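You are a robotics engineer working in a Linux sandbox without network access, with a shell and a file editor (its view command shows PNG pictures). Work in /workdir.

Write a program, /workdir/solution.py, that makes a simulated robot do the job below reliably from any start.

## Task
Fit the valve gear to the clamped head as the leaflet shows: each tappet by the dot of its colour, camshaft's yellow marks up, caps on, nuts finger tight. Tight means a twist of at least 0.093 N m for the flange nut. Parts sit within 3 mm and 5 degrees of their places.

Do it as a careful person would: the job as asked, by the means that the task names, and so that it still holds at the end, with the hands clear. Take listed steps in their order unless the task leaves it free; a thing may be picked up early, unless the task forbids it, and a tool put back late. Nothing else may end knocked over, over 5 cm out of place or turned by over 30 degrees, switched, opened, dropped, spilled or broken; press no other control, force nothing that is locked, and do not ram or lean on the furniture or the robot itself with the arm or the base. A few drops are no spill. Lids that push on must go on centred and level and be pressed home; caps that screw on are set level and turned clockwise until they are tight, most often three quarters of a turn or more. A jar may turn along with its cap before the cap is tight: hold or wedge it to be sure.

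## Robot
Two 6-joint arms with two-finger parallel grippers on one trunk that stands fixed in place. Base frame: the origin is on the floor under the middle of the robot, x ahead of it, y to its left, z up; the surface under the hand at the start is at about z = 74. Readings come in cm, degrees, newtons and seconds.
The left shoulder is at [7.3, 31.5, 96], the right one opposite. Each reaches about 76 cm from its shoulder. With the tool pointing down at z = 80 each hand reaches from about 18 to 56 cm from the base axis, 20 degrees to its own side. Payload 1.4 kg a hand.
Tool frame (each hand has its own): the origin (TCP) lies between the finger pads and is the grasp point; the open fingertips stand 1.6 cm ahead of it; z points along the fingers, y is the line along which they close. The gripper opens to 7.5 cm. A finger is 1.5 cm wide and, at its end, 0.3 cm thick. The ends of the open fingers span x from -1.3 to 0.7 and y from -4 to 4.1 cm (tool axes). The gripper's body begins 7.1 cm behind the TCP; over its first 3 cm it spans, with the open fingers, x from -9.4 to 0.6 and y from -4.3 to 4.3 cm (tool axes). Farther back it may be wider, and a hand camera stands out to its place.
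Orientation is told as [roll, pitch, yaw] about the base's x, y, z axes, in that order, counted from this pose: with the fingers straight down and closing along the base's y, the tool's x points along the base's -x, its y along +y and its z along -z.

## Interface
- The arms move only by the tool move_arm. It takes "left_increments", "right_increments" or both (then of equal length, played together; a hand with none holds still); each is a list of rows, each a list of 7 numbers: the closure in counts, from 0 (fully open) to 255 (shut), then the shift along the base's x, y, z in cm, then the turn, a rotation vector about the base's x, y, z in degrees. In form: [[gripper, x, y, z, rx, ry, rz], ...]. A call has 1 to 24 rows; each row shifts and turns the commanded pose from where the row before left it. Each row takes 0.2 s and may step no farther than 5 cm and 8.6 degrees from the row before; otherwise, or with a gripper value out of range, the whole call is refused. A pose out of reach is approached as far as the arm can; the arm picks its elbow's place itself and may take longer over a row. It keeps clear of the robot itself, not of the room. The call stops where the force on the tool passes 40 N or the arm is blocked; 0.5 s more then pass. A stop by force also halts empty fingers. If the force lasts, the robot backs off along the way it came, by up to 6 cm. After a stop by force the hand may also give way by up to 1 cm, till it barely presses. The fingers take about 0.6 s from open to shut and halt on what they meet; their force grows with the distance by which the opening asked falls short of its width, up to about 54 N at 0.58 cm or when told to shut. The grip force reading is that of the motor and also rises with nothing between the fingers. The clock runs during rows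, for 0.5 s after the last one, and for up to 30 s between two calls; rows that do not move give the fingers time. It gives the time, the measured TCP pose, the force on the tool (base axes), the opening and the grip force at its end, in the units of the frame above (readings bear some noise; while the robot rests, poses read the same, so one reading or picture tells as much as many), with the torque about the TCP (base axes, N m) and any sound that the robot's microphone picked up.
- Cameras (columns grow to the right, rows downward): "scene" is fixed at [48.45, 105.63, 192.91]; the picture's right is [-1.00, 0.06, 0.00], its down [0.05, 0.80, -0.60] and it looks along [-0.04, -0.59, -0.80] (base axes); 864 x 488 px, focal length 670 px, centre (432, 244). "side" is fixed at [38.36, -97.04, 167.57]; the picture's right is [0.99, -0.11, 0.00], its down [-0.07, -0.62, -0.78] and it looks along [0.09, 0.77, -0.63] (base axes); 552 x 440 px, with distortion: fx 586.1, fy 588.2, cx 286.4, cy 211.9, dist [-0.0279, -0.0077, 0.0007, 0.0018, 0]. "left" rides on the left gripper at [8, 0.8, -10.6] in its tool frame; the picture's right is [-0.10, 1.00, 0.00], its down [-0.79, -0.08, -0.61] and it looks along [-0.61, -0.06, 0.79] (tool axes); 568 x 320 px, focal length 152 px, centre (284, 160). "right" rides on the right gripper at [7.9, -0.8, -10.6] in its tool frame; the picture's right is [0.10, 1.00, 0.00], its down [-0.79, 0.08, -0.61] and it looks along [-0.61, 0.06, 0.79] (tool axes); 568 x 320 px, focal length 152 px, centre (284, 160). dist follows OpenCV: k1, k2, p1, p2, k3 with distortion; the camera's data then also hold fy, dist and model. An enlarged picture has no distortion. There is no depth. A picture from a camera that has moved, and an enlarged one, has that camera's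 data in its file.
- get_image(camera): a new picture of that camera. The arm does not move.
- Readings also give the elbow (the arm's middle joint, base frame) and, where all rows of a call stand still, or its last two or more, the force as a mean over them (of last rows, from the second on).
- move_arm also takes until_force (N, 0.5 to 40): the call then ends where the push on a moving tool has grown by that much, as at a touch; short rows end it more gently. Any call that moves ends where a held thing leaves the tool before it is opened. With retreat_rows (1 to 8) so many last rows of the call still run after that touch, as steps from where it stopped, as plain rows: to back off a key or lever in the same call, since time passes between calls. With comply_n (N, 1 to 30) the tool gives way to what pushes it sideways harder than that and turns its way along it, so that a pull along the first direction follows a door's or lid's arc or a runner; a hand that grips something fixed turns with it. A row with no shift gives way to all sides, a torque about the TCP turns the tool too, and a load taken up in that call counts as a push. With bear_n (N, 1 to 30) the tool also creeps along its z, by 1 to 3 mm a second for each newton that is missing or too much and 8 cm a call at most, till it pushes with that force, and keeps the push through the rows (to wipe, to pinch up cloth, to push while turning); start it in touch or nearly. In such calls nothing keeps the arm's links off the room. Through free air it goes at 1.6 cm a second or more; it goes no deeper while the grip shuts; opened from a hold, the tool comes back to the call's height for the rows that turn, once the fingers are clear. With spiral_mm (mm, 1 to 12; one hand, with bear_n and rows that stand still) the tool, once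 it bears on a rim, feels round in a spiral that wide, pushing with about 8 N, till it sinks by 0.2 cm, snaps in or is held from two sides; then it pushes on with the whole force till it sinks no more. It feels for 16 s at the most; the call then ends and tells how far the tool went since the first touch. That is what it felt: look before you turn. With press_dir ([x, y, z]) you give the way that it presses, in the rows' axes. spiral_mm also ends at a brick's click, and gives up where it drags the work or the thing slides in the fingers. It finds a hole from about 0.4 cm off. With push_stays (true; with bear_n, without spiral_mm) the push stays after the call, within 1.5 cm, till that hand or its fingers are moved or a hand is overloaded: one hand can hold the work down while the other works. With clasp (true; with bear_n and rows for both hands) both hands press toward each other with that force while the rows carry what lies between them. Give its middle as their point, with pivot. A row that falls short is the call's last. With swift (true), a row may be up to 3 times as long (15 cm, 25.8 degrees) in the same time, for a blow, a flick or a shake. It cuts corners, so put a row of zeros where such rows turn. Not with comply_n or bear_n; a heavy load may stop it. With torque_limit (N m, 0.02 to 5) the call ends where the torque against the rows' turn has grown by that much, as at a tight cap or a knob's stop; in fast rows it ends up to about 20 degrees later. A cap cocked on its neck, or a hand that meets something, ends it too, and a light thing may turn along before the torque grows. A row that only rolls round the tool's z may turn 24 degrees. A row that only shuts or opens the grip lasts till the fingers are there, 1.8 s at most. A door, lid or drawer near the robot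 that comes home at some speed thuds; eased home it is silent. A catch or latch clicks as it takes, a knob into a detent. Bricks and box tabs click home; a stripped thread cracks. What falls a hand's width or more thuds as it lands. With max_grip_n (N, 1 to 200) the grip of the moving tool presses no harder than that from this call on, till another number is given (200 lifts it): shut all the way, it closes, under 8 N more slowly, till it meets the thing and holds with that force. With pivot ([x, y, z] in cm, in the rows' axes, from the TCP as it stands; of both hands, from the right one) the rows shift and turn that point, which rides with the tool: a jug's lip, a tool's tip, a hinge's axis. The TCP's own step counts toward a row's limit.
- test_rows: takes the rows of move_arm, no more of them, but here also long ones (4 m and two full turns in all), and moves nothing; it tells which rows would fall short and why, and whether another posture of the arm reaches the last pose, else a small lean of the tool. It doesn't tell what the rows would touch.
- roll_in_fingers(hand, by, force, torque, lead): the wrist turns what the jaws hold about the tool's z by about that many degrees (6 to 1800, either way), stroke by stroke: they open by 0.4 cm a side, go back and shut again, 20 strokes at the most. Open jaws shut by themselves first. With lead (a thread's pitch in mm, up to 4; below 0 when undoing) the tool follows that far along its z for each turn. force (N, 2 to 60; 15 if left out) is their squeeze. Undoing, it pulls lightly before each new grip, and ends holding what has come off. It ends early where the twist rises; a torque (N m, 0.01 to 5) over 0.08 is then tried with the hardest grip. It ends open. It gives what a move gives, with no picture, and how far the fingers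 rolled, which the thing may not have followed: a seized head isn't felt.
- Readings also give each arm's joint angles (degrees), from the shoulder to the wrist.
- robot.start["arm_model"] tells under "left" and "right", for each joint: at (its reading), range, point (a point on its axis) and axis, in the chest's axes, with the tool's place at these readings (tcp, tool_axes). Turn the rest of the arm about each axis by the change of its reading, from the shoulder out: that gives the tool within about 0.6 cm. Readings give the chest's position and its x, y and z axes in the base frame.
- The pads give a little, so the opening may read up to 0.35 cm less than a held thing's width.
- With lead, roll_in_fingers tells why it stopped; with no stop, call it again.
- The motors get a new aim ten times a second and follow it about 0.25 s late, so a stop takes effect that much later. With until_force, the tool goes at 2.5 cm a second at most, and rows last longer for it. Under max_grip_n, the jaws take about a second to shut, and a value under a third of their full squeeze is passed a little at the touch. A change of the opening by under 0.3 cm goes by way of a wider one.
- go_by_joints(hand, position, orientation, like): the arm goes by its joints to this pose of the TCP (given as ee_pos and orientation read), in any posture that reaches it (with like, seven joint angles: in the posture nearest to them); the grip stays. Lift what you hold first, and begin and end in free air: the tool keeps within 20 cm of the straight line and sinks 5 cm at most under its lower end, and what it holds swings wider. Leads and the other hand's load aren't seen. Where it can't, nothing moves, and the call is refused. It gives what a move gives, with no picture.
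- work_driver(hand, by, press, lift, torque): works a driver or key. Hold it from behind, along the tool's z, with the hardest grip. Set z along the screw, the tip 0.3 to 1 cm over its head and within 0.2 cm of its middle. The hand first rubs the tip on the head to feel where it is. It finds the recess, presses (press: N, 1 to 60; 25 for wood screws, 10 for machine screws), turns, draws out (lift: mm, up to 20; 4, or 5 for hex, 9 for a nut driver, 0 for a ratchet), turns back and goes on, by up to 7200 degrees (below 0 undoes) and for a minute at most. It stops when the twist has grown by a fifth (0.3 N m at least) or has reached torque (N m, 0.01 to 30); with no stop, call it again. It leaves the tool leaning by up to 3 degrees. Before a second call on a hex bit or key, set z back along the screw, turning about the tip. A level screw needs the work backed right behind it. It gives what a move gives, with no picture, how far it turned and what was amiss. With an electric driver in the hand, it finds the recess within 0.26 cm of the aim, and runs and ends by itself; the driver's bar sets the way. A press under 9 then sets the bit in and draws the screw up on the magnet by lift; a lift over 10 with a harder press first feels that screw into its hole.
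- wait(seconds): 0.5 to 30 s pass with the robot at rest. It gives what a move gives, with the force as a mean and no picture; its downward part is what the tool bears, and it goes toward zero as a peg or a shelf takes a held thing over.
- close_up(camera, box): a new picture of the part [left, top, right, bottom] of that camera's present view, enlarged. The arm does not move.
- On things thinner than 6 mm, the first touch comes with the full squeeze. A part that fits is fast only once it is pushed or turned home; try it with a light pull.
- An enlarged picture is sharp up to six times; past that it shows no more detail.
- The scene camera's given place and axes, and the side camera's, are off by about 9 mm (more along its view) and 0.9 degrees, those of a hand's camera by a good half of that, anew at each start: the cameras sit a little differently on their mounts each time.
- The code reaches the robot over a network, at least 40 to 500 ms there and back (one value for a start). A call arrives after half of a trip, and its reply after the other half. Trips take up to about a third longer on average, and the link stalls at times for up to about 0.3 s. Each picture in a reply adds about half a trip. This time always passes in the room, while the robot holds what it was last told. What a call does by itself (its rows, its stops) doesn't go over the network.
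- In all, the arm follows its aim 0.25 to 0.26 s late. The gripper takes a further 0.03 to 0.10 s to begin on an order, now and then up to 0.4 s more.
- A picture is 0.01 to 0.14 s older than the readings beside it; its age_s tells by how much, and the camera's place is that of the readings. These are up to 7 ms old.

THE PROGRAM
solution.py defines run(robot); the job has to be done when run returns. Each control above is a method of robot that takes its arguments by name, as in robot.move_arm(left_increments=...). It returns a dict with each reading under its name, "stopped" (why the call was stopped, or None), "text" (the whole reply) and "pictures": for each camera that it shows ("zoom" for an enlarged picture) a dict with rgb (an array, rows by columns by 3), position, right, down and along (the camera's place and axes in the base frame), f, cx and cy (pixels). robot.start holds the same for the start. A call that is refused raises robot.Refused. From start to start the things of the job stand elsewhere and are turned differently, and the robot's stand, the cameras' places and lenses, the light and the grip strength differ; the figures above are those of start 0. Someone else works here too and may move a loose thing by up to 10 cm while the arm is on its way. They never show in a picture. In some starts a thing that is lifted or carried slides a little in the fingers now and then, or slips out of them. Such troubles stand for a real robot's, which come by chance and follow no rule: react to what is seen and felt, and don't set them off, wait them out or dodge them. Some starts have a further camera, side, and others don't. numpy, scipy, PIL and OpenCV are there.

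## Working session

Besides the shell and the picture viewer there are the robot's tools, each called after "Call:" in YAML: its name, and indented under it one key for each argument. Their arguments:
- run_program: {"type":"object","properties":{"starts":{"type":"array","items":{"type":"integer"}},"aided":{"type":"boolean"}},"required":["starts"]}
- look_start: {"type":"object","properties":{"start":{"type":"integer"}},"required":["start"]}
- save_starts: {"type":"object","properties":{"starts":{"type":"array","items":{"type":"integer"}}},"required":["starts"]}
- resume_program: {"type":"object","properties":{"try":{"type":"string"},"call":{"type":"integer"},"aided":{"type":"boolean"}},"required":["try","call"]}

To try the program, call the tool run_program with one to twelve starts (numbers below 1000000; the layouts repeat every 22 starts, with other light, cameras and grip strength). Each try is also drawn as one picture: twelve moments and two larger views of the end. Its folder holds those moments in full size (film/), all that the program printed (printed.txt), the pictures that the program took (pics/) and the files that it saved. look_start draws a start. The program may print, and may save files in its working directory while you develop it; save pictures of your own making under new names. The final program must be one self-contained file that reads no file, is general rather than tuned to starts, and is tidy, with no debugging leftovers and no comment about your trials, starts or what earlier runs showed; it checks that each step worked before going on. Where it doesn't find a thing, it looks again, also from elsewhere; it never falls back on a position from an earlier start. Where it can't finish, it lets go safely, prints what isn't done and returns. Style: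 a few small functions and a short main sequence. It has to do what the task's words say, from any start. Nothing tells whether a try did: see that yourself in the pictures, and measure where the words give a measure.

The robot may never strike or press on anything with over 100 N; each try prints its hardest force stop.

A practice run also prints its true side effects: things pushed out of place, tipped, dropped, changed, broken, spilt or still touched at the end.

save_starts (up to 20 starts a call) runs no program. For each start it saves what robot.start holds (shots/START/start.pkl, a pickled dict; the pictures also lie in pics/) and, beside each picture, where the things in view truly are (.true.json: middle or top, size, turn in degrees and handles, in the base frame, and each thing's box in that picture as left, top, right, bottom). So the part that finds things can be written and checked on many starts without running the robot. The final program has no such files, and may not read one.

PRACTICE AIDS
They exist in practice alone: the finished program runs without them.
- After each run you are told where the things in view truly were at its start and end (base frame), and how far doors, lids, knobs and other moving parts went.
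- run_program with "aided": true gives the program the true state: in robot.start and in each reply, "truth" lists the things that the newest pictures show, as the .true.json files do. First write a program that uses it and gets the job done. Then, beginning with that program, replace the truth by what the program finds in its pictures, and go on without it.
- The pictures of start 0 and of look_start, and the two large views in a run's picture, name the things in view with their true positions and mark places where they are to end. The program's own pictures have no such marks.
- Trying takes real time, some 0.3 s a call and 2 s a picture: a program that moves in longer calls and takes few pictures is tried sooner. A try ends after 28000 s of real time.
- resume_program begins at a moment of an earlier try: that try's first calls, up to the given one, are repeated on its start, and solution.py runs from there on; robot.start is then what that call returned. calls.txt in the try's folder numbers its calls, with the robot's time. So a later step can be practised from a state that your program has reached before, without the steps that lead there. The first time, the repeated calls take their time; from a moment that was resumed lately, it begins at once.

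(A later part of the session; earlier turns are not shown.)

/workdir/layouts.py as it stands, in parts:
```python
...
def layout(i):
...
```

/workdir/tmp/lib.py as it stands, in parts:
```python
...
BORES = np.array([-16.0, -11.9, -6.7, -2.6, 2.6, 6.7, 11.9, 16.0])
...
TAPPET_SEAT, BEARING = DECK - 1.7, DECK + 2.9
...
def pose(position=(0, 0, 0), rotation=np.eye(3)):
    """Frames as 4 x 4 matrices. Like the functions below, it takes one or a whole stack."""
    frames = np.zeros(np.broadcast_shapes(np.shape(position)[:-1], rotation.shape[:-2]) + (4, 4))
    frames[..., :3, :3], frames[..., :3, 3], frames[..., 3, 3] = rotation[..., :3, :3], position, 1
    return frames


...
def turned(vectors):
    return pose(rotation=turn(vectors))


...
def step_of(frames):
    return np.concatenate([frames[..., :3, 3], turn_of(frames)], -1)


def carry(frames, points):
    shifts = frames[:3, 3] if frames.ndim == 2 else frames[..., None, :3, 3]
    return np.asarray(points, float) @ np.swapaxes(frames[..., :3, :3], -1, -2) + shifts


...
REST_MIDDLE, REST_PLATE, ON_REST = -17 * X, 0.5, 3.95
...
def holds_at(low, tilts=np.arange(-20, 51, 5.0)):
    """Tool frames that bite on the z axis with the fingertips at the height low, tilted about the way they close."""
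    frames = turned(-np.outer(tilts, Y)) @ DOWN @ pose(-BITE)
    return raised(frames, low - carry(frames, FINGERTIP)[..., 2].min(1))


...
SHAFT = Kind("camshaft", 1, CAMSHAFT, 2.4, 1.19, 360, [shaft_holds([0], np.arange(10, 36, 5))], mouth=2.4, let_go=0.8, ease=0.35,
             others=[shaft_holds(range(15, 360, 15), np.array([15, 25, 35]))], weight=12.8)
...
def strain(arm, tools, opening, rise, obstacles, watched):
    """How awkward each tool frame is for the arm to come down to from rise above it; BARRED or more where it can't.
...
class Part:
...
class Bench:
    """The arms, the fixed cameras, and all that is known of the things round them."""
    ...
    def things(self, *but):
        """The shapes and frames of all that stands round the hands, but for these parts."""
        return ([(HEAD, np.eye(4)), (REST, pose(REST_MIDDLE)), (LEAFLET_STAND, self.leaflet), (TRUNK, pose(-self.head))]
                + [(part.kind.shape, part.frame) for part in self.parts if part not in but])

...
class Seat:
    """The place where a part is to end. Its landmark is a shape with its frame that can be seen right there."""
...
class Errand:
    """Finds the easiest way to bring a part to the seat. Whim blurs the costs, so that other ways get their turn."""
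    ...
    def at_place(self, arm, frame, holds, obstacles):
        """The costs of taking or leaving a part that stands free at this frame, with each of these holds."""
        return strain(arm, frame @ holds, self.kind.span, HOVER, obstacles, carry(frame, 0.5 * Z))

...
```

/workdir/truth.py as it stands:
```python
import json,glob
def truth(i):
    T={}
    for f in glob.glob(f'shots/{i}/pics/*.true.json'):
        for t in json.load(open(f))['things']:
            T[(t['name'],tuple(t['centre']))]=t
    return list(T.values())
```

```bash
cd /workdir; cat src/h_job.py; cat mk.py trace_job.py x1.py
```

```text
# ---------------------------------------------------------------- taking and leaving parts

GOOD_MATCH = 0.5


def measure(bench, arm, part, reach):
    """Corrects a loose part's frame by a look from where the hand is. Tells whether the part was in sight."""
    kind = part.kind
    view = arm.look(kind.shape.box(part.frame, reach + 0.8), bench.things(part))
    if view.shows(carry(part.frame, kind.shape.points)).mean() < 0.3:
        return False
    shifts, swivel = spread(reach, 0.14), spread(min(40 * reach, kind.period // 20 * 10), 5)
    if kind is SHAFT:
        slack, steps = [0.5, 0.5, 0.3, 1, 5, 2], combinations(shifts[::2], shifts[::2], [0], [0], swivel[::2], spread(2 * reach, 1))
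    else:
        slack, steps = [0.5, 0.5, 0.1, 0, 0, 5 * (kind.shape is not TAPPET)], combinations(shifts, shifts, [0], [0], [0], swivel)
    frame, match = fit_shape([(view, kind.shape)], part.frame, slack, steps=steps, cell=0.2 if kind is SHAFT else 0.12)
    if match < GOOD_MATCH:
        bench.forget(part)
        bench.phantoms.append(part.frame[:3, 3])
        raise Mishap("it wasn't where it had been seen")
    part.frame = frame
    return True


def measure_from_afar(bench, arm, part):
    """Measures a part that is hidden from the hand that comes for it."""
    for swing in (0, -40, 40):
        if bench.go_and_see(arm, part.frame[:3, 3], swing, 24):
            arm.sight_deck(bench.things())
            if measure(bench, arm, part, 1.0):
                return
    raise Mishap("it couldn't be seen well enough")


def grips(arm, kind, firm):
    """Whether the fingers' opening fits a hold on a part of this kind."""
    return -0.35 < arm.opening - kind.width < 0.04 if firm else 0.6 * kind.width < arm.opening < kind.width + 1


def check_grip(arm, firm):
    if not grips(arm, arm.part.kind, firm):
        raise Mishap("it slipped")


def refit(bench, arm):
    """Checks the grip, and looks at how the part sits in the fingers."""
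    check_grip(arm, True)
    shape = arm.part.kind.shape
    view = arm.look(shape.box(arm.tool @ arm.held, 1.3), bench.things(arm.part))
    guess, pivot = arm.tool @ arm.held, arm.tool @ pose(BITE)
    slides = combinations(spread(0.75, 0.15), [0], spread(0.9, 0.15), [0], spread(18, 1.5 if shape is CAMSHAFT else 6), [0])
    (frame, match), (slid, slid_match) = (
        fit_shape([(view, shape)], guess, slack, pivot, steps, 0.1)
        for slack, steps in (([0.1, 0.03, 0.1, 2, 2, 1], None), ([0.4, 0.03, 0.4, 2, 8, 1], slides)))
    if max(match, slid_match) < GOOD_MATCH - 0.1:
        raise Mishap("it had shifted in the fingers")
    arm.held = inv(arm.tool) @ (slid if slid_match > match + 0.05 else frame)


def pick(bench, arm, part, grip, firm):
    """Grips the part with the tool at this frame on it, and lifts it."""
    kind = part.kind
    if hidden((backed(part.frame @ grip, HOVER) @ arm.mount)[:3, 3], carry(part.frame, [Z]), bench.things(part))[0]:
        measure_from_afar(bench, arm, part)
    arm.set_opening(kind.span)
    bench.travel(arm, backed(part.frame @ grip, HOVER))
    arm.sight_deck(bench.things())
    measure(bench, arm, part, 1.0)
    if strain(arm, part.frame @ grip, kind.span - 0.2, 0, bench.things(part), part.frame[:3, 3]) > 1.2 * BARRED:
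        raise Mishap("it stood differently from how it had seemed")
    arm.move(backed(part.frame @ grip, 1.9))
    measure(bench, arm, part, 0.28)
    arm.glide(part.frame @ grip, 0.12, backed)
    arm.set_opening(0)
    if not grips(arm, kind, firm):
        arm.set_opening(kind.span)
        raise Mishap("the fingers didn't close on it properly")
    arm.part, arm.held, arm.load = part, inv(arm.tool) @ part.frame, kind.weight
    arm.held[1, 3] = inv(grip)[1, 3]
    arm.move(raised(arm.tool, HOVER), pace=0.8)
    check_grip(arm, firm)


def let_go(arm, opening):
    """Opens the fingers round the part, which then counts as standing where it is, and draws back."""
    arm.move(arm.tool, push=-arm.load * Z)
    arm.part.frame, arm.part, arm.load = arm.tool @ arm.held, None, 0
    arm.set_opening(opening)
    arm.move(backed(arm.tool, 1.5), backed(arm.tool, HOVER), pace=0.8)


def put_down(bench, arm, frame):
    part, tool = arm.part, frame @ inv(arm.held)
    bench.travel(arm, raised(tool, HOVER))
    part.frame = arm.tool @ arm.held
    arm.sight_deck(bench.things())
    check_grip(arm, False)
    arm.glide(raised(tool, 1.5 if arm.load else 0.5), 0.25)
    arm.move(raised(tool, -0.1), pace=0.3, push=0 * Z)
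    arm.move(tool, push=-(arm.load + 2) * Z)
    let_go(arm, part.kind.span)
    part.frame = pose(np.r_[part.frame[:2, 3], frame[2, 3]], frame)


# ---------------------------------------------------------------- fitting parts

PITCH, NUT_ON_STUD = 0.125, 0.7


def take_bearings(bench, arm, seat):
    """Corrects the arm's model by a look at the deck or, where that is hidden, at the seat's landmark."""
    if arm.part:
        arm.part.frame = arm.tool @ arm.held
    if arm.sight_deck(bench.things()) or not seat.landmark:
        return
    shape, frame = seat.landmark
    view = arm.look(shape.box(frame, 1), [thing for thing in bench.things()[1:] if shape is PEDESTAL or thing[0] is not CAP])
    steps = combinations(*[spread(0.4, 0.1)] * 2, [0], [0], [0], [0])
    seen, match = fit_shape([(view, shape)], frame, [0.2, 0.2, 0.1, 0.2, 0.2, 0.3], steps=steps, cell=0.1)
    if match > GOOD_MATCH:
        view.frame = frame @ inv(seen) @ view.frame
        arm.learn(view)


def height_over(arm, frame):
    return (arm.tool @ arm.held - frame)[2, 3]


def set_in(bench, arm, seat, frame, low):
    """Lines the held part up over the frame and lowers it to the height low, trying again where it catches."""
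    kind = seat.kind
    aside = 0.35 * Y * np.sign(min(frame[1, 3] - np.array(PEDESTALS), key=abs)) * (kind.shape is TAPPET)

    def tool_at(height, offset=0 * Z):
        return pose(height * Z + offset) @ frame @ inv(arm.held)

    bench.travel(arm, tool_at(kind.mouth + 3, aside))
    take_bearings(bench, arm, seat)
    refit(bench, arm)
    arm.glide(tool_at(kind.mouth + 0.9, aside), 0.3)
    for offset in 0.12 * np.array([0 * Z, 0 * Z, X, -X, Y, -Y]):
        take_bearings(bench, arm, seat)
        refit(bench, arm)
        arm.glide(tool_at(kind.mouth + 0.2, offset), 0.07)
        arm.move(tool_at(max(kind.mouth - 0.7, low), offset), pace=0.15, push=0 * Z)
        arm.move(tool_at(low), pace=0.3, push=0 * Z)
        if not kind.let_go:
            arm.move(tool_at(low), push=-(arm.load + 3) * Z)
        if height_over(arm, frame) < low + (0.5 if kind.let_go else 0.25):
            return
        arm.move(tool_at(kind.mouth + 0.9), pace=0.5)
    raise Mishap("it wouldn't go in")


def look_at_fit(bench, arm, seat, part):
    """Corrects the frame of a part on its seat by a look. Returns its height over the seat."""
    take_bearings(bench, arm, seat)
    kind, swivel = seat.kind, 30 * (seat.kind is NUTS)
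    guess = pose(seat.frame[:3, 3], turn(turn_of(part.frame)[2] * Z))
    view = arm.look(kind.shape.box(raised(guess, 0.7), 1.3), bench.things(part))
    steps = combinations(*[spread(0.12, 0.12)] * 2, np.arange(-0.1, kind.mouth + 0.1, 0.07), [0], [0], spread(swivel, 6))
    frame, match = fit_shape([(view, kind.shape)], guess, [0.08, 0.08, 0.5, 2, 2, swivel], steps=steps, cell=0.08)
    if match < (0.65 if kind is NUTS else 0.4):
        return np.inf
    part.frame = frame
    return (frame - seat.frame)[2, 3]


def press_home(bench, arm, seat, part):
    """Presses on the middle of a part with the shut fingers. Returns the height over its seat that they felt."""
    pokes = holds_at(seat.kind.height)
    pokes[:, 0, 3] -= [np.average(tip[:, 0], weights=np.exp(-tip[:, 2] / 0.1)) for tip in carry(pokes, FINGERTIP)]
    tools = ((seat.frame @ yaws(np.arange(0, 360, 10)))[:, None] @ pokes).reshape(-1, 4, 4)
    costs = strain(arm, tools, 0, HOVER, bench.things(part), carry(seat.frame, HOVER * Z)) + gap(arm.tool, tools)[1] / 45
    tool = tools[costs.argmin()]
    arm.set_opening(0)
    bench.travel(arm, raised(tool, HOVER))
    take_bearings(bench, arm, seat)
    arm.glide(raised(tool, (part.frame - seat.frame)[2, 3] + 0.4), 0.2)
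    arm.move(tool, pace=0.3, push=0 * Z)
    arm.move(tool, push=-6 * Z, rest=4)
    height = (arm.tool - tool)[2, 3]
    arm.move(arm.tool, push=0 * Z)
    arm.move(raised(tool, HOVER))
    return height


def screw_on(bench, arm, seat, frame, arc):
    """Turns the nut that sits on its stud in strokes of this arc, till it is so tight that it forces the fingers apart."""
    part, height = arm.part, NUT_ON_STUD
    grip = inv(arm.held)

    def tools_at(angles):
        return raised(frame, height) @ yaws(-np.array(angles, float)) @ grip

    for stroke in range(9 * 360 // arc):
        narrowest, push = arm.opening, -3 * Z * (height > 0.45)
        for angles in np.split(np.arange(10, arc + 1, 10), arc // 20 if height < 0.12 + PITCH * arc / 360 else 1):
            height = max(height - PITCH * 10 * len(angles) / 360, 0)
            arm.move(*tools_at(angles), push=push)
            narrowest = min(narrowest, arm.opening)
            if arm.opening > narrowest + 0.045 and height < 0.3:
                return let_go(arm, NUTS.span)
        if push.any():
            arm.move(arm.tool, push=0 * Z)
        part.frame, arm.part = raised(frame, height), None
        arm.set_opening(NUTS.span)
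        arm.move(*tools_at(range(arc - 10, -1, -10)))
        if (stroke + 1) * arc % 360 == 0:
            seen = look_at_fit(bench, arm, seat, part)
            height = np.clip(seen, 0, 1) if seen < np.inf else height
        arm.move(*tools_at([0]))
        arm.set_opening(0)
        arm.part = part
        check_grip(arm, False)
    raise Mishap("it wouldn't tighten")


def fit(bench, arm, seat, arc, frame):
    """Fits the held part to its seat and checks that it sits there."""
    kind, part = seat.kind, arm.part
    if kind is NUTS:
        set_in(bench, arm, seat, frame, NUT_ON_STUD - 0.1)
        screw_on(bench, arm, seat, frame, arc)
    else:
        lows = np.linspace(0, kind.let_go, 8)
        rooms = room_around(carry(raised(frame, lows) @ inv(arm.held), hand_points(kind.eased)), bench.things(part))
        set_in(bench, arm, seat, frame, lows[np.minimum(rooms, 0.2).argmax()])
        let_go(arm, kind.eased)
    felt = 0 if kind is NUTS else press_home(bench, arm, seat, part)
    seen = look_at_fit(bench, arm, seat, part)
    if felt < -0.5 or seen == np.inf and felt == 0:
        bench.forget(part)
        raise Mishap("it wasn't on its seat")
    if min(felt or np.inf, seen) > 0.25:
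        raise Mishap("it didn't sit down")
    part.frame, part.fitted = pose(seat.frame[:3, 3], turn(turn_of(part.frame)[2] * Z)), True


# ---------------------------------------------------------------- the job

def recover(bench, seat):
    """Frees the hands after a mishap: what they still hold is put down, what they have lost is forgotten."""
    for arm in bench.arms:
        if arm.part and arm.opening < 0.5 * arm.part.kind.width:
            arm.part.frame = arm.tool @ arm.held
            bench.forget(arm.part)
            arm.part, arm.load = None, 0
        if arm.tool[2, 3] < 18:
            arm.move((raised if arm.part else backed)(arm.tool, HOVER))
        if arm.part:
            put_down(bench, arm, Errand(bench, seat, 2).best_stopover(arm))


def fill(bench, seat):
    """Brings a part to the seat, by way of stopovers if need be. Tells whether it sits there."""
    mishaps, shaken = 0, False
    for _ in range(12):
        try:
            if shaken:
                recover(bench, seat)
            shaken = False
            bench.survey(seat.kind)
            errand = Errand(bench, seat, min(mishaps, 4))
            arm, part, grip, firm = errand.first_grip()
            pick(bench, arm, part, grip, firm)
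            way = firm and errand.way_to_seat(arm)
            if way:
                fit(bench, arm, seat, *way)
                return True
            put_down(bench, arm, errand.best_stopover(arm))
        except Mishap as mishap:
            print(f"{seat.name}: {mishap}")
            mishaps, shaken = mishaps + 1, True
    with suppress(Mishap):
        recover(bench, seat)
    return False


def seats_in_order(dots):
    """The seats in the leaflet's order: black tappets, silver tappets, camshaft, caps, nuts."""
    bearings = [pose((0, y, BEARING)) for y in PEDESTALS]
    return ([Seat(kind, (0, y, TAPPET_SEAT)) for kind in (BLACK, SILVER) for y, dot in zip(BORES, dots) if dot is kind]
            + [Seat(SHAFT, (0, 0, BEARING))]
            + [Seat(CAPS, bearing[:3, 3], (PEDESTAL, bearing)) for bearing in bearings]
            + [Seat(NUTS, carry(bearing, (x, 0, CAPS.height)), (CAPPED, bearing)) for bearing in bearings for x in (STUD_X, -STUD_X)])


def run(robot):
    bench = Bench(robot)
    try:
        seats = seats_in_order(bench.set_up())
    except Mishap as mishap:
        print(f"Nothing is done: {mishap}.")
        return
    while seats and fill(bench, seats[0]):
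        seats.pop(0)
    for arm in bench.arms:
        with suppress(Mishap):
            bench.park(arm)
    print("Not done: " + "; ".join(seat.name for seat in seats) if seats else "The valve gear is fitted.")
"""Development: writes solution.py as the sources plus the tracing wrapper. `mk.py final` leaves the wrapper out."""
import sys,dev
src=dev.load()
if sys.argv[1:]!=['final']:
    extra=open(sys.argv[1]).read() if sys.argv[1:] else 'main=None\n'
    src+='''

_job=run
'''+extra+'''
class _Globals:
    def __getattr__(s,k): return _job if k=='run' else globals()[k]
    def __setattr__(s,k,v): globals()[k]=v
def run(robot):
    import sys;sys.path.insert(0,'/workdir')
    import trace_job
    trace_job.traced(robot,_Globals(),main)
'''
open('solution.py','w').write(src)
"""Development only: runs the job with a log and annotated pictures."""
import sys,time,os,pickle,traceback,importlib.util,shutil
sys.path.insert(0,'/workdir')
import numpy as np,cv2
np.set_printoptions(precision=2,suppress=True,linewidth=220)
class Proxy:
    def __init__(s,robot,log): s._r=robot;s.n=0;s.start=robot.start;s.Refused=robot.Refused;s.last=robot.start;s.log=log
    def __getattr__(s,k):
        if k.startswith('_'): raise AttributeError(k)
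        f=getattr(s._r,k)
        def g(**kw):
            s.n+=1
            try: r=f(**kw)
            except s.Refused as e: s.log('!!REFUSED',k,e);raise
            if 'time' in r:
                s.last=r
                said=[l for l in r['text'].split('\n') if ':' not in l[:24] and 'joints allow' not in l or 'sound' in l or 'heard' in l]
                if said or r.get('stopped'): s.log('!!',r.get('stopped'),said)
            return r
        return g
def traced(robot,L,main=None,pictures=True):
    out=open('log.txt','w',buffering=1);t0=time.time();fits=[];os.makedirs('keep',exist_ok=True)
    def log(*a): print('%d %.0fs'%(R.n,R.last['time']),*a,file=out)
    R=Proxy(robot,log);L.log=log;L.print=lambda *a:(log('##',*a),print(R.n,*a))
    S=L.step_of;inv=np.linalg.inv
    f0=L.fit_shape
    def fit_shape(sights,guess,*a,**k):
        F,m=f0(sights,guess,*a,**k);fits.append((sights[0],guess,F,m));del fits[:-4];return F,m
    L.fit_shape=fit_shape
    def snap(tag,fit,raw=False):
        (v,shape),g,F,m=fit
        im=(255*(v.rgb/255)**.7).astype(np.uint8)
        for u in v.project(L.edges_seen(v,shape,F)[0]): cv2.circle(im,tuple(((u-.5)*16).astype(int).tolist()),14,(255,0,0),-1,16,4)
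        if pictures: cv2.imwrite(f'keep/{R.n:04d}_{tag}.jpg',im[...,::-1],[1,80])
        if raw or m<.6: pickle.dump(dict(rgb=v.rgb.astype(np.uint8),f=v.f,centre=v.centre,frame=v.frame,guess=g,fit=F,screens=[(names.get(id(s),'hand'),fr) for s,fr in v.screens],shape=names.get(id(shape))),open(f'keep/{R.n:04d}_{tag}.pkl','wb'))
    names={id(getattr(L,n)):n for n in('TAPPET','CAP','NUT','CAMSHAFT','HEAD','REST','LEAFLET_STAND','TRUNK','PEDESTAL','CAPPED')}
    def wrap(owner,name,after,before=None):
        f=getattr(owner,name)
        def g(*a,**k):
            fits.clear();c=before(*a,**k) if before else None;r='RAISED'
            try: r=f(*a,**k);return r
            finally:
                try: after(r,c,*a,**k)
                except Exception: log('trace error',traceback.format_exc()[-300:])
        setattr(owner,name,g)
    def show(tag):
        if fits: snap(tag,max(fits,key=lambda f:f[3]))
        return ' '.join('%.2f'%f[3] for f in fits)
    wrap(L,'measure',lambda r,c,b,a,p,reach:log('  measure',r,S(inv(c)@p.frame),show('measure')),lambda b,a,p,reach:p.frame)
    B=L.pose(L.BITE)
    wrap(L,'refit',lambda r,c,b,a:log('  refit',r or '',S(inv(B)@a.held@inv(c)@B),show('refit'),'open',a.opening),lambda b,a:a.held.copy())
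    wrap(L,'take_bearings',lambda r,c,b,a,s:log('  bearings',('landmark '+show('landmark')) if fits else 'deck' if len(a.sights)>c[1] else 'NONE',(a.tool-c[0])[:3,3]),lambda b,a,s:(a.tool,len(a.sights)))
    wrap(L,'look_at_fit',lambda r,c,b,a,s,p:log('  seen',S(inv(s.frame)@fits[-1][2]),show('seen')))
    wrap(L,'press_home',lambda r,c,b,a,s,p:log('  felt',r if isinstance(r,str) else round(r,2)))
    wrap(L,'height_over',lambda r,c,a,f:log('  sunk',S(inv(f)@a.tool@a.held),'F',a.force))
    wrap(L.Arm,'glide',lambda r,c,a,T,*x:log('  glide',r or '',R.n-c,(a.tool-T)[:3,3]),lambda *a:R.n)
    wrap(L,'pick',lambda r,c,b,a,p,g,firm:log('  picked',r or '',a.opening),lambda b,a,p,g,firm:log(' PICK',a.side,p.kind.name,S(p.frame),'firm' if firm else 'loose','lean %.0f'%L.angle_between((p.frame@g)[:3,2],-L.Z),a.joints_at(p.frame@g).round()))
    wrap(L,'put_down',lambda r,c,b,a,f:log('  put',r or ''),lambda b,a,f:log(' PUT',S(f)))
    wrap(L,'fit',lambda r,c,b,a,s,arc,f:log('  fitted',r or ''),lambda b,a,s,arc,f:log(' FIT',arc,a.joints_at(f@inv(a.held)).round()))
    wrap(L,'let_go',lambda *a:None,lambda a,o:log('  let go at',S(a.tool@a.held),a.opening,R.last[a.side+'_wrist_torque']))
    wrap(L,'fill',lambda r,c,b,s:log('DONE' if r is True else 'FAILED',s.name,'real %.0f cpu %.0f'%(time.time()-t0,time.process_time())),lambda b,s:log('SEAT',s.name))
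    wrap(L.Bench,'set_up',lambda r,c,b:log('set up',b.head,S(b.leaflet),r if isinstance(r,str) else [k.name[0] for k in r]))
    wrap(L.Bench,'survey',lambda r,c,b,k:R.n>c and log('survey',[(p.kind.name[:3],*p.frame[:2,3].round(1).tolist()) for p in b.parts if not p.fitted],'missing',[k.name for k in b.missing()]),lambda b,k:R.n)
    try: (main or L.run)(R)
    finally: log('end real %.0f cpu %.0f'%(time.time()-t0,time.process_time()))
def main(robot):
    bench=Bench(robot);seats=seats_in_order(bench.set_up())
    seat=seats[1]
    bench.survey(seat.kind);e=Errand(bench,seat,0)
    arm,part,grip,firm=e.first_grip();pick(bench,arm,part,grip,firm)
    way=firm and e.way_to_seat(arm)
    if way:
        frame=way[1];kind=seat.kind
        def tool_at(height, offset=0 * Z): return pose(height * Z + offset) @ frame @ inv(arm.held)
        bench.travel(arm,tool_at(4.7));take_bearings(bench,arm,seat);refit(bench,arm);arm.glide(tool_at(2.6),.3)
        for k,off in enumerate([.3*X,.3*X,-.3*Y,-.3*Y,.45*Y,.45*Y,-.45*X,-.45*X]):
            take_bearings(bench,arm,seat);refit(bench,arm)
            arm.glide(tool_at(1.9,off),.07)
            arm.move(tool_at(1.2,off),pace=.15,push=0*Z);log('TRY',off,'builtin' if k%2 else 'own');height_over(arm,frame)
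            if k%2:
                arm.play(np.array([arm.aim]*4),bear_n=5,spiral_mm=5,press_dir=[0,0,-1]);log(robot.last['text'][-300:].replace('\n',' | '));height_over(arm,frame)
                arm.aim=arm.joints+arm.bend(arm.joints,-5*Z)
            else:
                for r in(.3,.55,.8):
                    arm.move(*[tool_at(1.1,off+r*w) for w in ring(1,sides=12)],tool_at(1.1,off),pace=.3,push=0*Z)
                    if height_over(arm,frame)<1.4: break
            arm.move(raised(arm.tool,1.5),pace=.5,push=0*Z);arm.move(tool_at(2.9),pace=.5);log('up',step_of(inv(frame)@arm.tool@arm.held))
        fit(bench,arm,seat,*way)
    for s in seats[8:]:
        if not fill(bench,s): break
    for a in bench.arms: bench.park(a)
```

```bash
cd /workdir; ls runs | tail -20; for d in runs/031*; do echo $d; ls $d | head; done | head -40; grep -h "^.* end real" runs/031*/log.txt runs/031*/*/log.txt runs/030*/log.txt runs/030*/*/log.txt 2>/dev/null; cat plan_test.py pt.sh layouts.py dev.py
```

```text
025_start1
026_start1
027_start0
027_start10
027_start14
027_start16
027_start18
027_start3
027_start4
027_start7
028_start7
029_start7
030_start1
030_start3
031_start1
031_start16
031_start19
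031_start3
031_start4
031_start6
runs/031_start1
calls.txt
film
film.png
keep
log.txt
pics
printed.txt
solution.py
runs/031_start16
calls.txt
film
film.png
keep
log.txt
pics
printed.txt
solution.py
runs/031_start19
calls.txt
film
film.png
keep
log.txt
pics
printed.txt
solution.py
runs/031_start3
calls.txt
film
film.png
keep
log.txt
pics
printed.txt
solution.py
runs/031_start4
calls.txt
film
film.png
1575 3013s end real 2370 cpu 54
1452 3102s end real 2439 cpu 55
1277 2119s end real 1678 cpu 192
1407 2573s end real 2152 cpu 55
1646 3362s end real 2660 cpu 61
364 660s end real 505 cpu 34
821 1711s end real 1139 cpu 162
1476 2617s end real 1652 cpu 155
"""Development: plans whole jobs on the true layouts, with routes, without a robot."""
from layouts import *
import tmp.lib as lib,time,sys
KN={'black tappet':BLACK,'silver tappet':SILVER,'camshaft':SHAFT,'camshaft cap':CAPS,'flange nut':NUTS}
def seats():
    dots=[SILVER,BLACK,BLACK,SILVER]*2
    S=[Seat(k,(0,y,6.4)) for k in(BLACK,SILVER) for y,d in zip(BORES,dots) if d is k]+[Seat(SHAFT,(0,0,BEARING))]
    return S+[Seat(CAPS,(0,y,BEARING)) for y in(0,19.5,-19.5)]+[Seat(NUTS,(x,y,13)) for y in(0,19.5,-19.5) for x in(2.7,-2.7)]
def jump(b,a,T,out):
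    P=hand_points(round(a.opening,1))
    if a.part: P=np.vstack([P,carry(a.held,a.part.kind.shape.points[::7])])
    r=route_to(a,T,P,b.things(a.part))
    if r is None: out.append('NOROUTE')
    a.joints=a.joints_at(T)
for i in map(int,sys.argv[1:]):
    r,H,L,P=layout(i);b=Bench(r);b.head=H;b.leaflet=L
    for a in b.arms: a.stand=pose(-H)@a.stand;a.joints=a.joints_at(pose(-H)@PARKED[a.side])
    b.parts=[Part(KN[n],F) for n,F in P]
    if i==4: b.parts[[p.kind for p in b.parts].index(SHAFT)].frame@=turned(180*Y)
    t0=time.process_time();out=[]
    for s in seats():
        if not b.loose(s.kind):
            if s.kind is not NUTS: out.append('none');continue
            b.parts.append(Part(NUTS,pose([-8,-33,0])))
        out.append('|'+s.kind.name[:3])
        for hop in range(5):
            e=Errand(b,s,0)
            try: a,p,rel,firm=e.first_grip()
            except Mishap: out.append('FAIL'+str([q.frame[:2,3].round() for q in b.loose(s.kind)]));b.parts.remove(b.loose(s.kind)[0]);break
            a.opening=s.kind.span;jump(b,a,backed(p.frame@rel,3.8),out);a.joints=a.joints_at(p.frame@rel)
            a.part,a.held,a.opening=p,inv(rel),s.kind.width
            w=e.way_to_seat(a) if firm else None
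            out.append(a.side[0].upper()+('' if firm else '~%d/%.2f'%(90-angle_between((p.frame@rel)[:3,1],Z),room_around(carry(p.frame@rel,hand_points(s.kind.span)),b.things()))))
            if w:
                jump(b,a,raised(w[1],s.kind.mouth+3)@rel,out);p.frame=s.frame;p.fitted=True;a.part=None
                if w[0]: out.append(str(w[0]))
                break
            try: F=e.best_stopover(a)
            except Mishap: out.append('NOSPOT');a.part=None;b.parts.remove(p);break
            jump(b,a,raised(F,3)@rel,out);p.frame=F;a.part=None;out.append('(%d,%d,%d)'%tuple(F[:3,3].round())+(str(turn_of(F).round()) if s.kind is SHAFT else ''))
    print(i,H[:2],' '.join(out),'%.0fs'%(time.process_time()-t0),flush=True)
python3 -c "import dev;dev.load()"
(python3 plan_test.py 0 1 2 3 4 5 6 7 8 9 10 > tmp/p1.txt & python3 plan_test.py 11 12 13 14 15 16 17 18 19 20 21 > tmp/p2.txt; wait); cat tmp/p1.txt tmp/p2.txt | sed 's/|bla/|b/g;s/|sil/|s/g;s/|nut/|n/g;s/|cap/|c/g;s/array//g'
"""Development: the true layouts as world frames."""
from tmp.lib import *
from truth import truth
import pickle,os
np.set_printoptions(precision=2,suppress=True,linewidth=220)
I=np.eye(4)
HEADS={4:(53.5,5),14:(48.5,5),16:(48.5,10)}
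class R: pass
def layout(i):
    T=truth(i);c=[t for t in T if t['name']=='camshaft'][0]
    H=np.array([*HEADS.get(i%22,(c['centre'][0]+17,c['centre'][1]+.7)),74.])
    r=R();r.start=pickle.load(open(f'/workdir/shots/{i}/start.pkl','rb'))
    f=f'/workdir/tmp/leaf{i}.pkl'
    if not os.path.exists(f):
        V=[View(r.start['pictures'][k]) for k in r.start['pictures'] if k in('scene','side')]
        for v in V: v.frame=pose(-H)@v.frame;place_view(v,4);v.screens=[(HEAD,I)]
        pickle.dump(find_leaflet(V[:1])[0],open(f,'wb'))
    P=[]
    for t in T:
        n=t['name'];p=np.array(t['centre'])-H
        if n=='camshaft': F=pose(p,turn(Z*(t['yaw']+90))@turn(Y*t['tilt']))@pose(.7*Y)
        else: F=pose(p*[1,1,0],turn(Z*(t['yaw']+90*('cap' in n))))
        P.append((n,F))
    return r,H,pickle.load(open(f,'rb')),P
import glob
def load(*parts):
    src=''.join(open(f).read() for f in sorted(glob.glob('/workdir/src/*.py')) if not parts or f.split('/')[-1][0] in parts)
    open('/workdir/tmp/lib.py','w').write(src)
    return src
```

```bash
cd /workdir; for d in runs/030_start1 runs/030_start3 runs/031_start3; do echo $d; grep -E "SEAT|sunk|felt|seen|##" $d/log.txt | awk '/SEAT/{printf "\n%s %s %s:", $1,$4,$5} /sunk/{printf " S"} /felt/{printf " felt%s",$4} /##/{printf " ##"}'; echo; done; sed -n '/SEAT cap at x = 0, y = 0/,/DONE/p' runs/031_start3/log.txt | cut -c1-170
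```

```text
runs/030_start1

51 black tappet: S S felt0.08
147 black tappet: S felt0.05
187 black tappet: S felt0.07
228 black tappet: S S S felt0.06
290 silver tappet: S felt-0.01
348 silver tappet: S felt0.09
397 silver tappet: S felt0.07
446 silver tappet: ## S felt-0.03
518 camshaft at: ## ## ## ## ## ## ## ## ## ## ## ## ##
runs/030_start3

53 black tappet: S felt0.1
120 black tappet: S S S S S S ## S felt0.1
249 black tappet: S felt-0.06
307 black tappet: S felt-0.17
355 silver tappet: ## S felt0.05
408 silver tappet: ## S felt0.04
456 silver tappet: ## S felt0.08
645 silver tappet: ## ## ## ## ## ## ## ## ## ## ## ## ##
runs/031_start3
 S S S S S S S S S S S S S S S S S S S S S felt0.07
230 camshaft at: S felt0.07
278 cap at: S felt0.07
321 cap at: S felt0.09
365 cap at: S felt0.05
428 nut at: S
587 nut at: ## S
750 nut at: S
913 nut at: S
1071 nut at: S
1240 nut at: S
278 456s SEAT cap at x = 0, y = 0
278 456s  PICK right cap [  9.94 -32.03  -0.     0.    -0.   167.99] firm lean 15 [-31.  65.  54.  48.   4. -15.]
281 463s   measure True [-0.01  0.13  0.08  0.    0.   -0.28] 0.76
283 465s   measure True [-0.01 -0.04  0.04 -0.   -0.    0.12] 0.70
287 471s   glide  4 [ 0.03 -0.01 -0.01]
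289 474s   picked  1.73
289 474s  FIT 0 [  8.  18. 108.  41.  -2.  10.]
291 478s   bearings deck [-0.02 -0.03  0.03]
292 478s   refit  [-0.07 -0.02 -0.    0.02  0.09 -0.77] 0.61 0.61 open 1.73
296 485s   glide  4 [-0.12 -0.01  0.03]
297 485s   bearings deck [-0.06 -0.    0.01]
298 485s   refit  [-0.02 -0.    0.03 -0.   -0.09 -0.18] 0.71 0.73 open 1.73
303 492s   glide  5 [-0.05 -0.01  0.04]
305 498s   sunk [-0.04 -0.01  0.04  0.19 -0.03  0.12] F [-0.4 -0.2  1. ]
305 498s   let go at [   0.04    0.01   11.04   -0.05   -0.3  -179.88] 1.73 [-0.01, 0.0, 0.01]
311 506s   bearings deck [-0.    0.18  0.03]
315 512s   glide  4 [-0.04 -0.14  0.02]
319 519s   felt 0.07
320 519s   bearings deck [ 0.   -0.08 -0.04]
321 519s   seen [  -0.06    0.06    0.1    -1.14    0.69 -179.87] 0.70
321 519s   fitted 
321 519s DONE cap at x = 0, y = 0 real 433 cpu 26
```

```bash
cd /workdir; python3 - <<'E'
from layouts import *
for i in range(22):
    r,H,L,P=layout(i)
    c=[F for n,F in P if n=='camshaft'][0]
    print(i,H[:2],'leaflet',step_of(L)[[0,1,5]],'cam',step_of(c),'side' in r.start['pictures'])
E
```

```text
0 [53.5 15. ] leaflet [22.94 -3.74 15.54] cam [-17.    0.    3.9   0.    0.    0. ] True
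1 [43.5  0. ] leaflet [17.69 12.67  2.34] cam [-17.    0.    3.9   0.    0.    0. ] True
2 [38.5  0. ] leaflet [21.05 10.18 -9.25] cam [-17.    0.    3.9   0.    0.    0. ] True
3 [ 43.5 -25. ] leaflet [17.14  6.06 -3.36] cam [-17.    0.    3.9   0.    0.    0. ] True
4 [53.5  5. ] leaflet [17.65 -0.02  0.47] cam [-25.13   4.8    2.     4.76  90.91  -4.68] True
5 [43.5  5. ] leaflet [ 19.48   3.92 -17.55] cam [-17.   -0.    3.9   0.    0.    0. ] True
6 [53.5  0. ] leaflet [19.87  3.21 12.18] cam [-17.    0.    3.9   0.    0.    0. ] True
7 [53.5  5. ] leaflet [17.59 -8.47 -1.48] cam [-17.   -0.    3.9   0.    0.    0. ] True
8 [48.5  0. ] leaflet [13.08 10.9   1.77] cam [-17.    0.    3.9   0.    0.    0. ] True
9 [43.5  0. ] leaflet [21.62 -5.09  2.61] cam [-17.    0.    3.9   0.    0.    0. ] True
10 [58.5  0. ] leaflet [16.83 -8.07  6.52] cam [-17.    0.    3.9   0.    0.    0. ] True
11 [ 48.5 -20. ] leaflet [ 12.34   0.86 -11.14] cam [-17.    0.    3.9   0.    0.    0. ] True
12 [48.5  0. ] leaflet [ 14.44   7.9  -14.96] cam [-17.    0.    3.9   0.    0.    0. ] True
13 [48.5 10. ] leaflet [19.22 -9.22  2.57] cam [-17.    0.    3.9   0.    0.    0. ] True
14 [48.5  5. ] leaflet [12.23  9.01 -8.25] cam [-22.41  -1.     2.    -1.56   0.01 178.99] True
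15 [53.5  5. ] leaflet [20.52  2.94 18.54] cam [-17.   -0.    3.9   0.    0.    0. ] True
16 [48.5 10. ] leaflet [21.31  2.42  7.08] cam [-23.03  -7.1    2.     0.05   1.    -6.  ] True
17 [43.5 10. ] leaflet [ 20.93   2.55 -11.52] cam [-17.    0.    3.9   0.    0.    0. ] True
18 [ 48.5 -20. ] leaflet [ 22.49   0.66 -17.06] cam [-17.    0.    3.9   0.    0.    0. ] True
19 [48.5 20. ] leaflet [16.47 -4.68 -6.33] cam [-17.    0.    3.9   0.    0.    0. ] True
20 [43.5  5. ] leaflet [ 12.3  -11.4   -3.09] cam [-17.   -0.    3.9   0.    0.    0. ] True
21 [53.5 15. ] leaflet [20.41  8.26 13.81] cam [-17.    0.    3.9   0.    0.    0. ] True
```

```bash
cd /workdir; cat > tmp/two.py <<'E'
import sys;sys.path.insert(0,'/workdir')
from layouts import *
noses=dict(zip(BORES,(135, -135, -45, -135, 135, 45, -45, 45)))
tilts=np.arange(0,46,5.)
for i in (10,0,6,7,4,15,21,8,11,19,3,1,2):
    r,H,L,P=layout(i);b=Bench(r);b.head=H;b.leaflet=L
    for a in b.arms: a.stand=pose(-H)@a.stand
    s=Seat(SHAFT,(0,0,BEARING));rest=pose(REST_MIDDLE+ON_REST*Z);b.parts=[Part(SHAFT,rest)]
    e=Errand(b,s,0)
    single=min((e.at_place(a,rest,SHAFT.holds,b.things(b.parts[0]))+d).min() for a,d in zip(b.arms,e.direct))
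    out=[]
    for a,ys in zip(b.arms,((2.6,11.9),(-6.7,-16))):
      for y in ys:
        opts=[(ro,en,t) for ro in (20,25,30,35,40) for en in(-90,90) for t in tilts]
        holds=np.array([pose(y*Y)@turned(-ro*Y)@turned(en*Z)@holds_at(-.8,[t])[0] for ro,en,t in opts])
        c=strain(a,rest@holds,4.6,12.5,b.things(b.parts[0]),carry(rest,y*Y))+strain(a,s.frame@holds,3.9,5.5,b.things(b.parts[0]),carry(s.frame,y*Y+3*Z))
        k=c.argmin();out.append('%s y%g %.1f %s'%(a.side[0],y,c[k],[int(v) for v in opts[k]]))
    print(i,H[:2],'single %.1f'%single,' | '.join(out))
print((s.frame@holds[0])[:3,2])
E
python3 tmp/two.py
```

```text
10 [58.5  0. ] single 1923.3 l y2.6 2.2 [20, -90, 30] | l y11.9 1.9 [20, -90, 20] | r y-6.7 1.4 [25, 90, 10] | r y-16 0.9 [20, 90, 5]
0 [53.5 15. ] single 3.1 l y2.6 2.0 [20, 90, 0] | l y11.9 1.5 [20, 90, 5] | r y-6.7 2.2 [30, 90, 20] | r y-16 1.1 [20, 90, 15]
6 [53.5  0. ] single 1923.2 l y2.6 2.1 [20, -90, 30] | l y11.9 1.9 [20, -90, 15] | r y-6.7 1.1 [20, 90, 5] | r y-16 1.0 [20, 90, 0]
7 [53.5  5. ] single 3.4 l y2.6 2.2 [20, -90, 30] | l y11.9 2.0 [20, -90, 15] | r y-6.7 1.2 [20, 90, 10] | r y-16 0.9 [20, 90, 5]
4 [53.5  5. ] single 3.4 l y2.6 2.2 [20, -90, 30] | l y11.9 2.0 [20, -90, 15] | r y-6.7 1.2 [20, 90, 10] | r y-16 0.9 [20, 90, 5]
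15 [53.5  5. ] single 3.4 l y2.6 2.2 [20, -90, 30] | l y11.9 2.0 [20, -90, 15] | r y-6.7 1.2 [20, 90, 10] | r y-16 0.9 [20, 90, 5]
21 [53.5 15. ] single 3.1 l y2.6 2.0 [20, 90, 0] | l y11.9 1.5 [20, 90, 5] | r y-6.7 2.2 [30, 90, 20] | r y-16 1.1 [20, 90, 15]
8 [48.5  0. ] single 2.8 l y2.6 2.2 [20, -90, 30] | l y11.9 2.1 [20, -90, 15] | r y-6.7 1.1 [20, 90, 5] | r y-16 1.1 [20, 90, 0]
11 [ 48.5 -20. ] single 1.9 l y2.6 2.6 [25, -90, 35] | l y11.9 1.9 [20, -90, 20] | r y-6.7 2.1 [20, 90, 5] | r y-16 2.2 [20, 90, 10]
19 [48.5 20. ] single 1.9 l y2.6 2.3 [20, 90, 5] | l y11.9 2.0 [20, 90, 0] | r y-6.7 2.3 [25, 90, 25] | r y-16 1.0 [20, 90, 10]
3 [ 43.5 -25. ] single 2.1 l y2.6 2.9 [20, -90, 40] | l y11.9 2.0 [20, -90, 25] | r y-6.7 1305.1 [20, -90, 35] | r y-16 1197.2 [20, -90, 5]
1 [43.5  0. ] single 2.0 l y2.6 2.6 [20, -90, 30] | l y11.9 2.5 [20, -90, 15] | r y-6.7 1.1 [20, 90, 5] | r y-16 1.3 [20, 90, 0]
2 [38.5  0. ] single 1301.4 l y2.6 4025.0 [20, -90, 35] | l y11.9 3239.8 [20, -90, 0] | r y-6.7 3240.2 [20, 90, 0] | r y-16 3239.8 [20, 90, 0]
[ 0.34  0.   -0.94]
```

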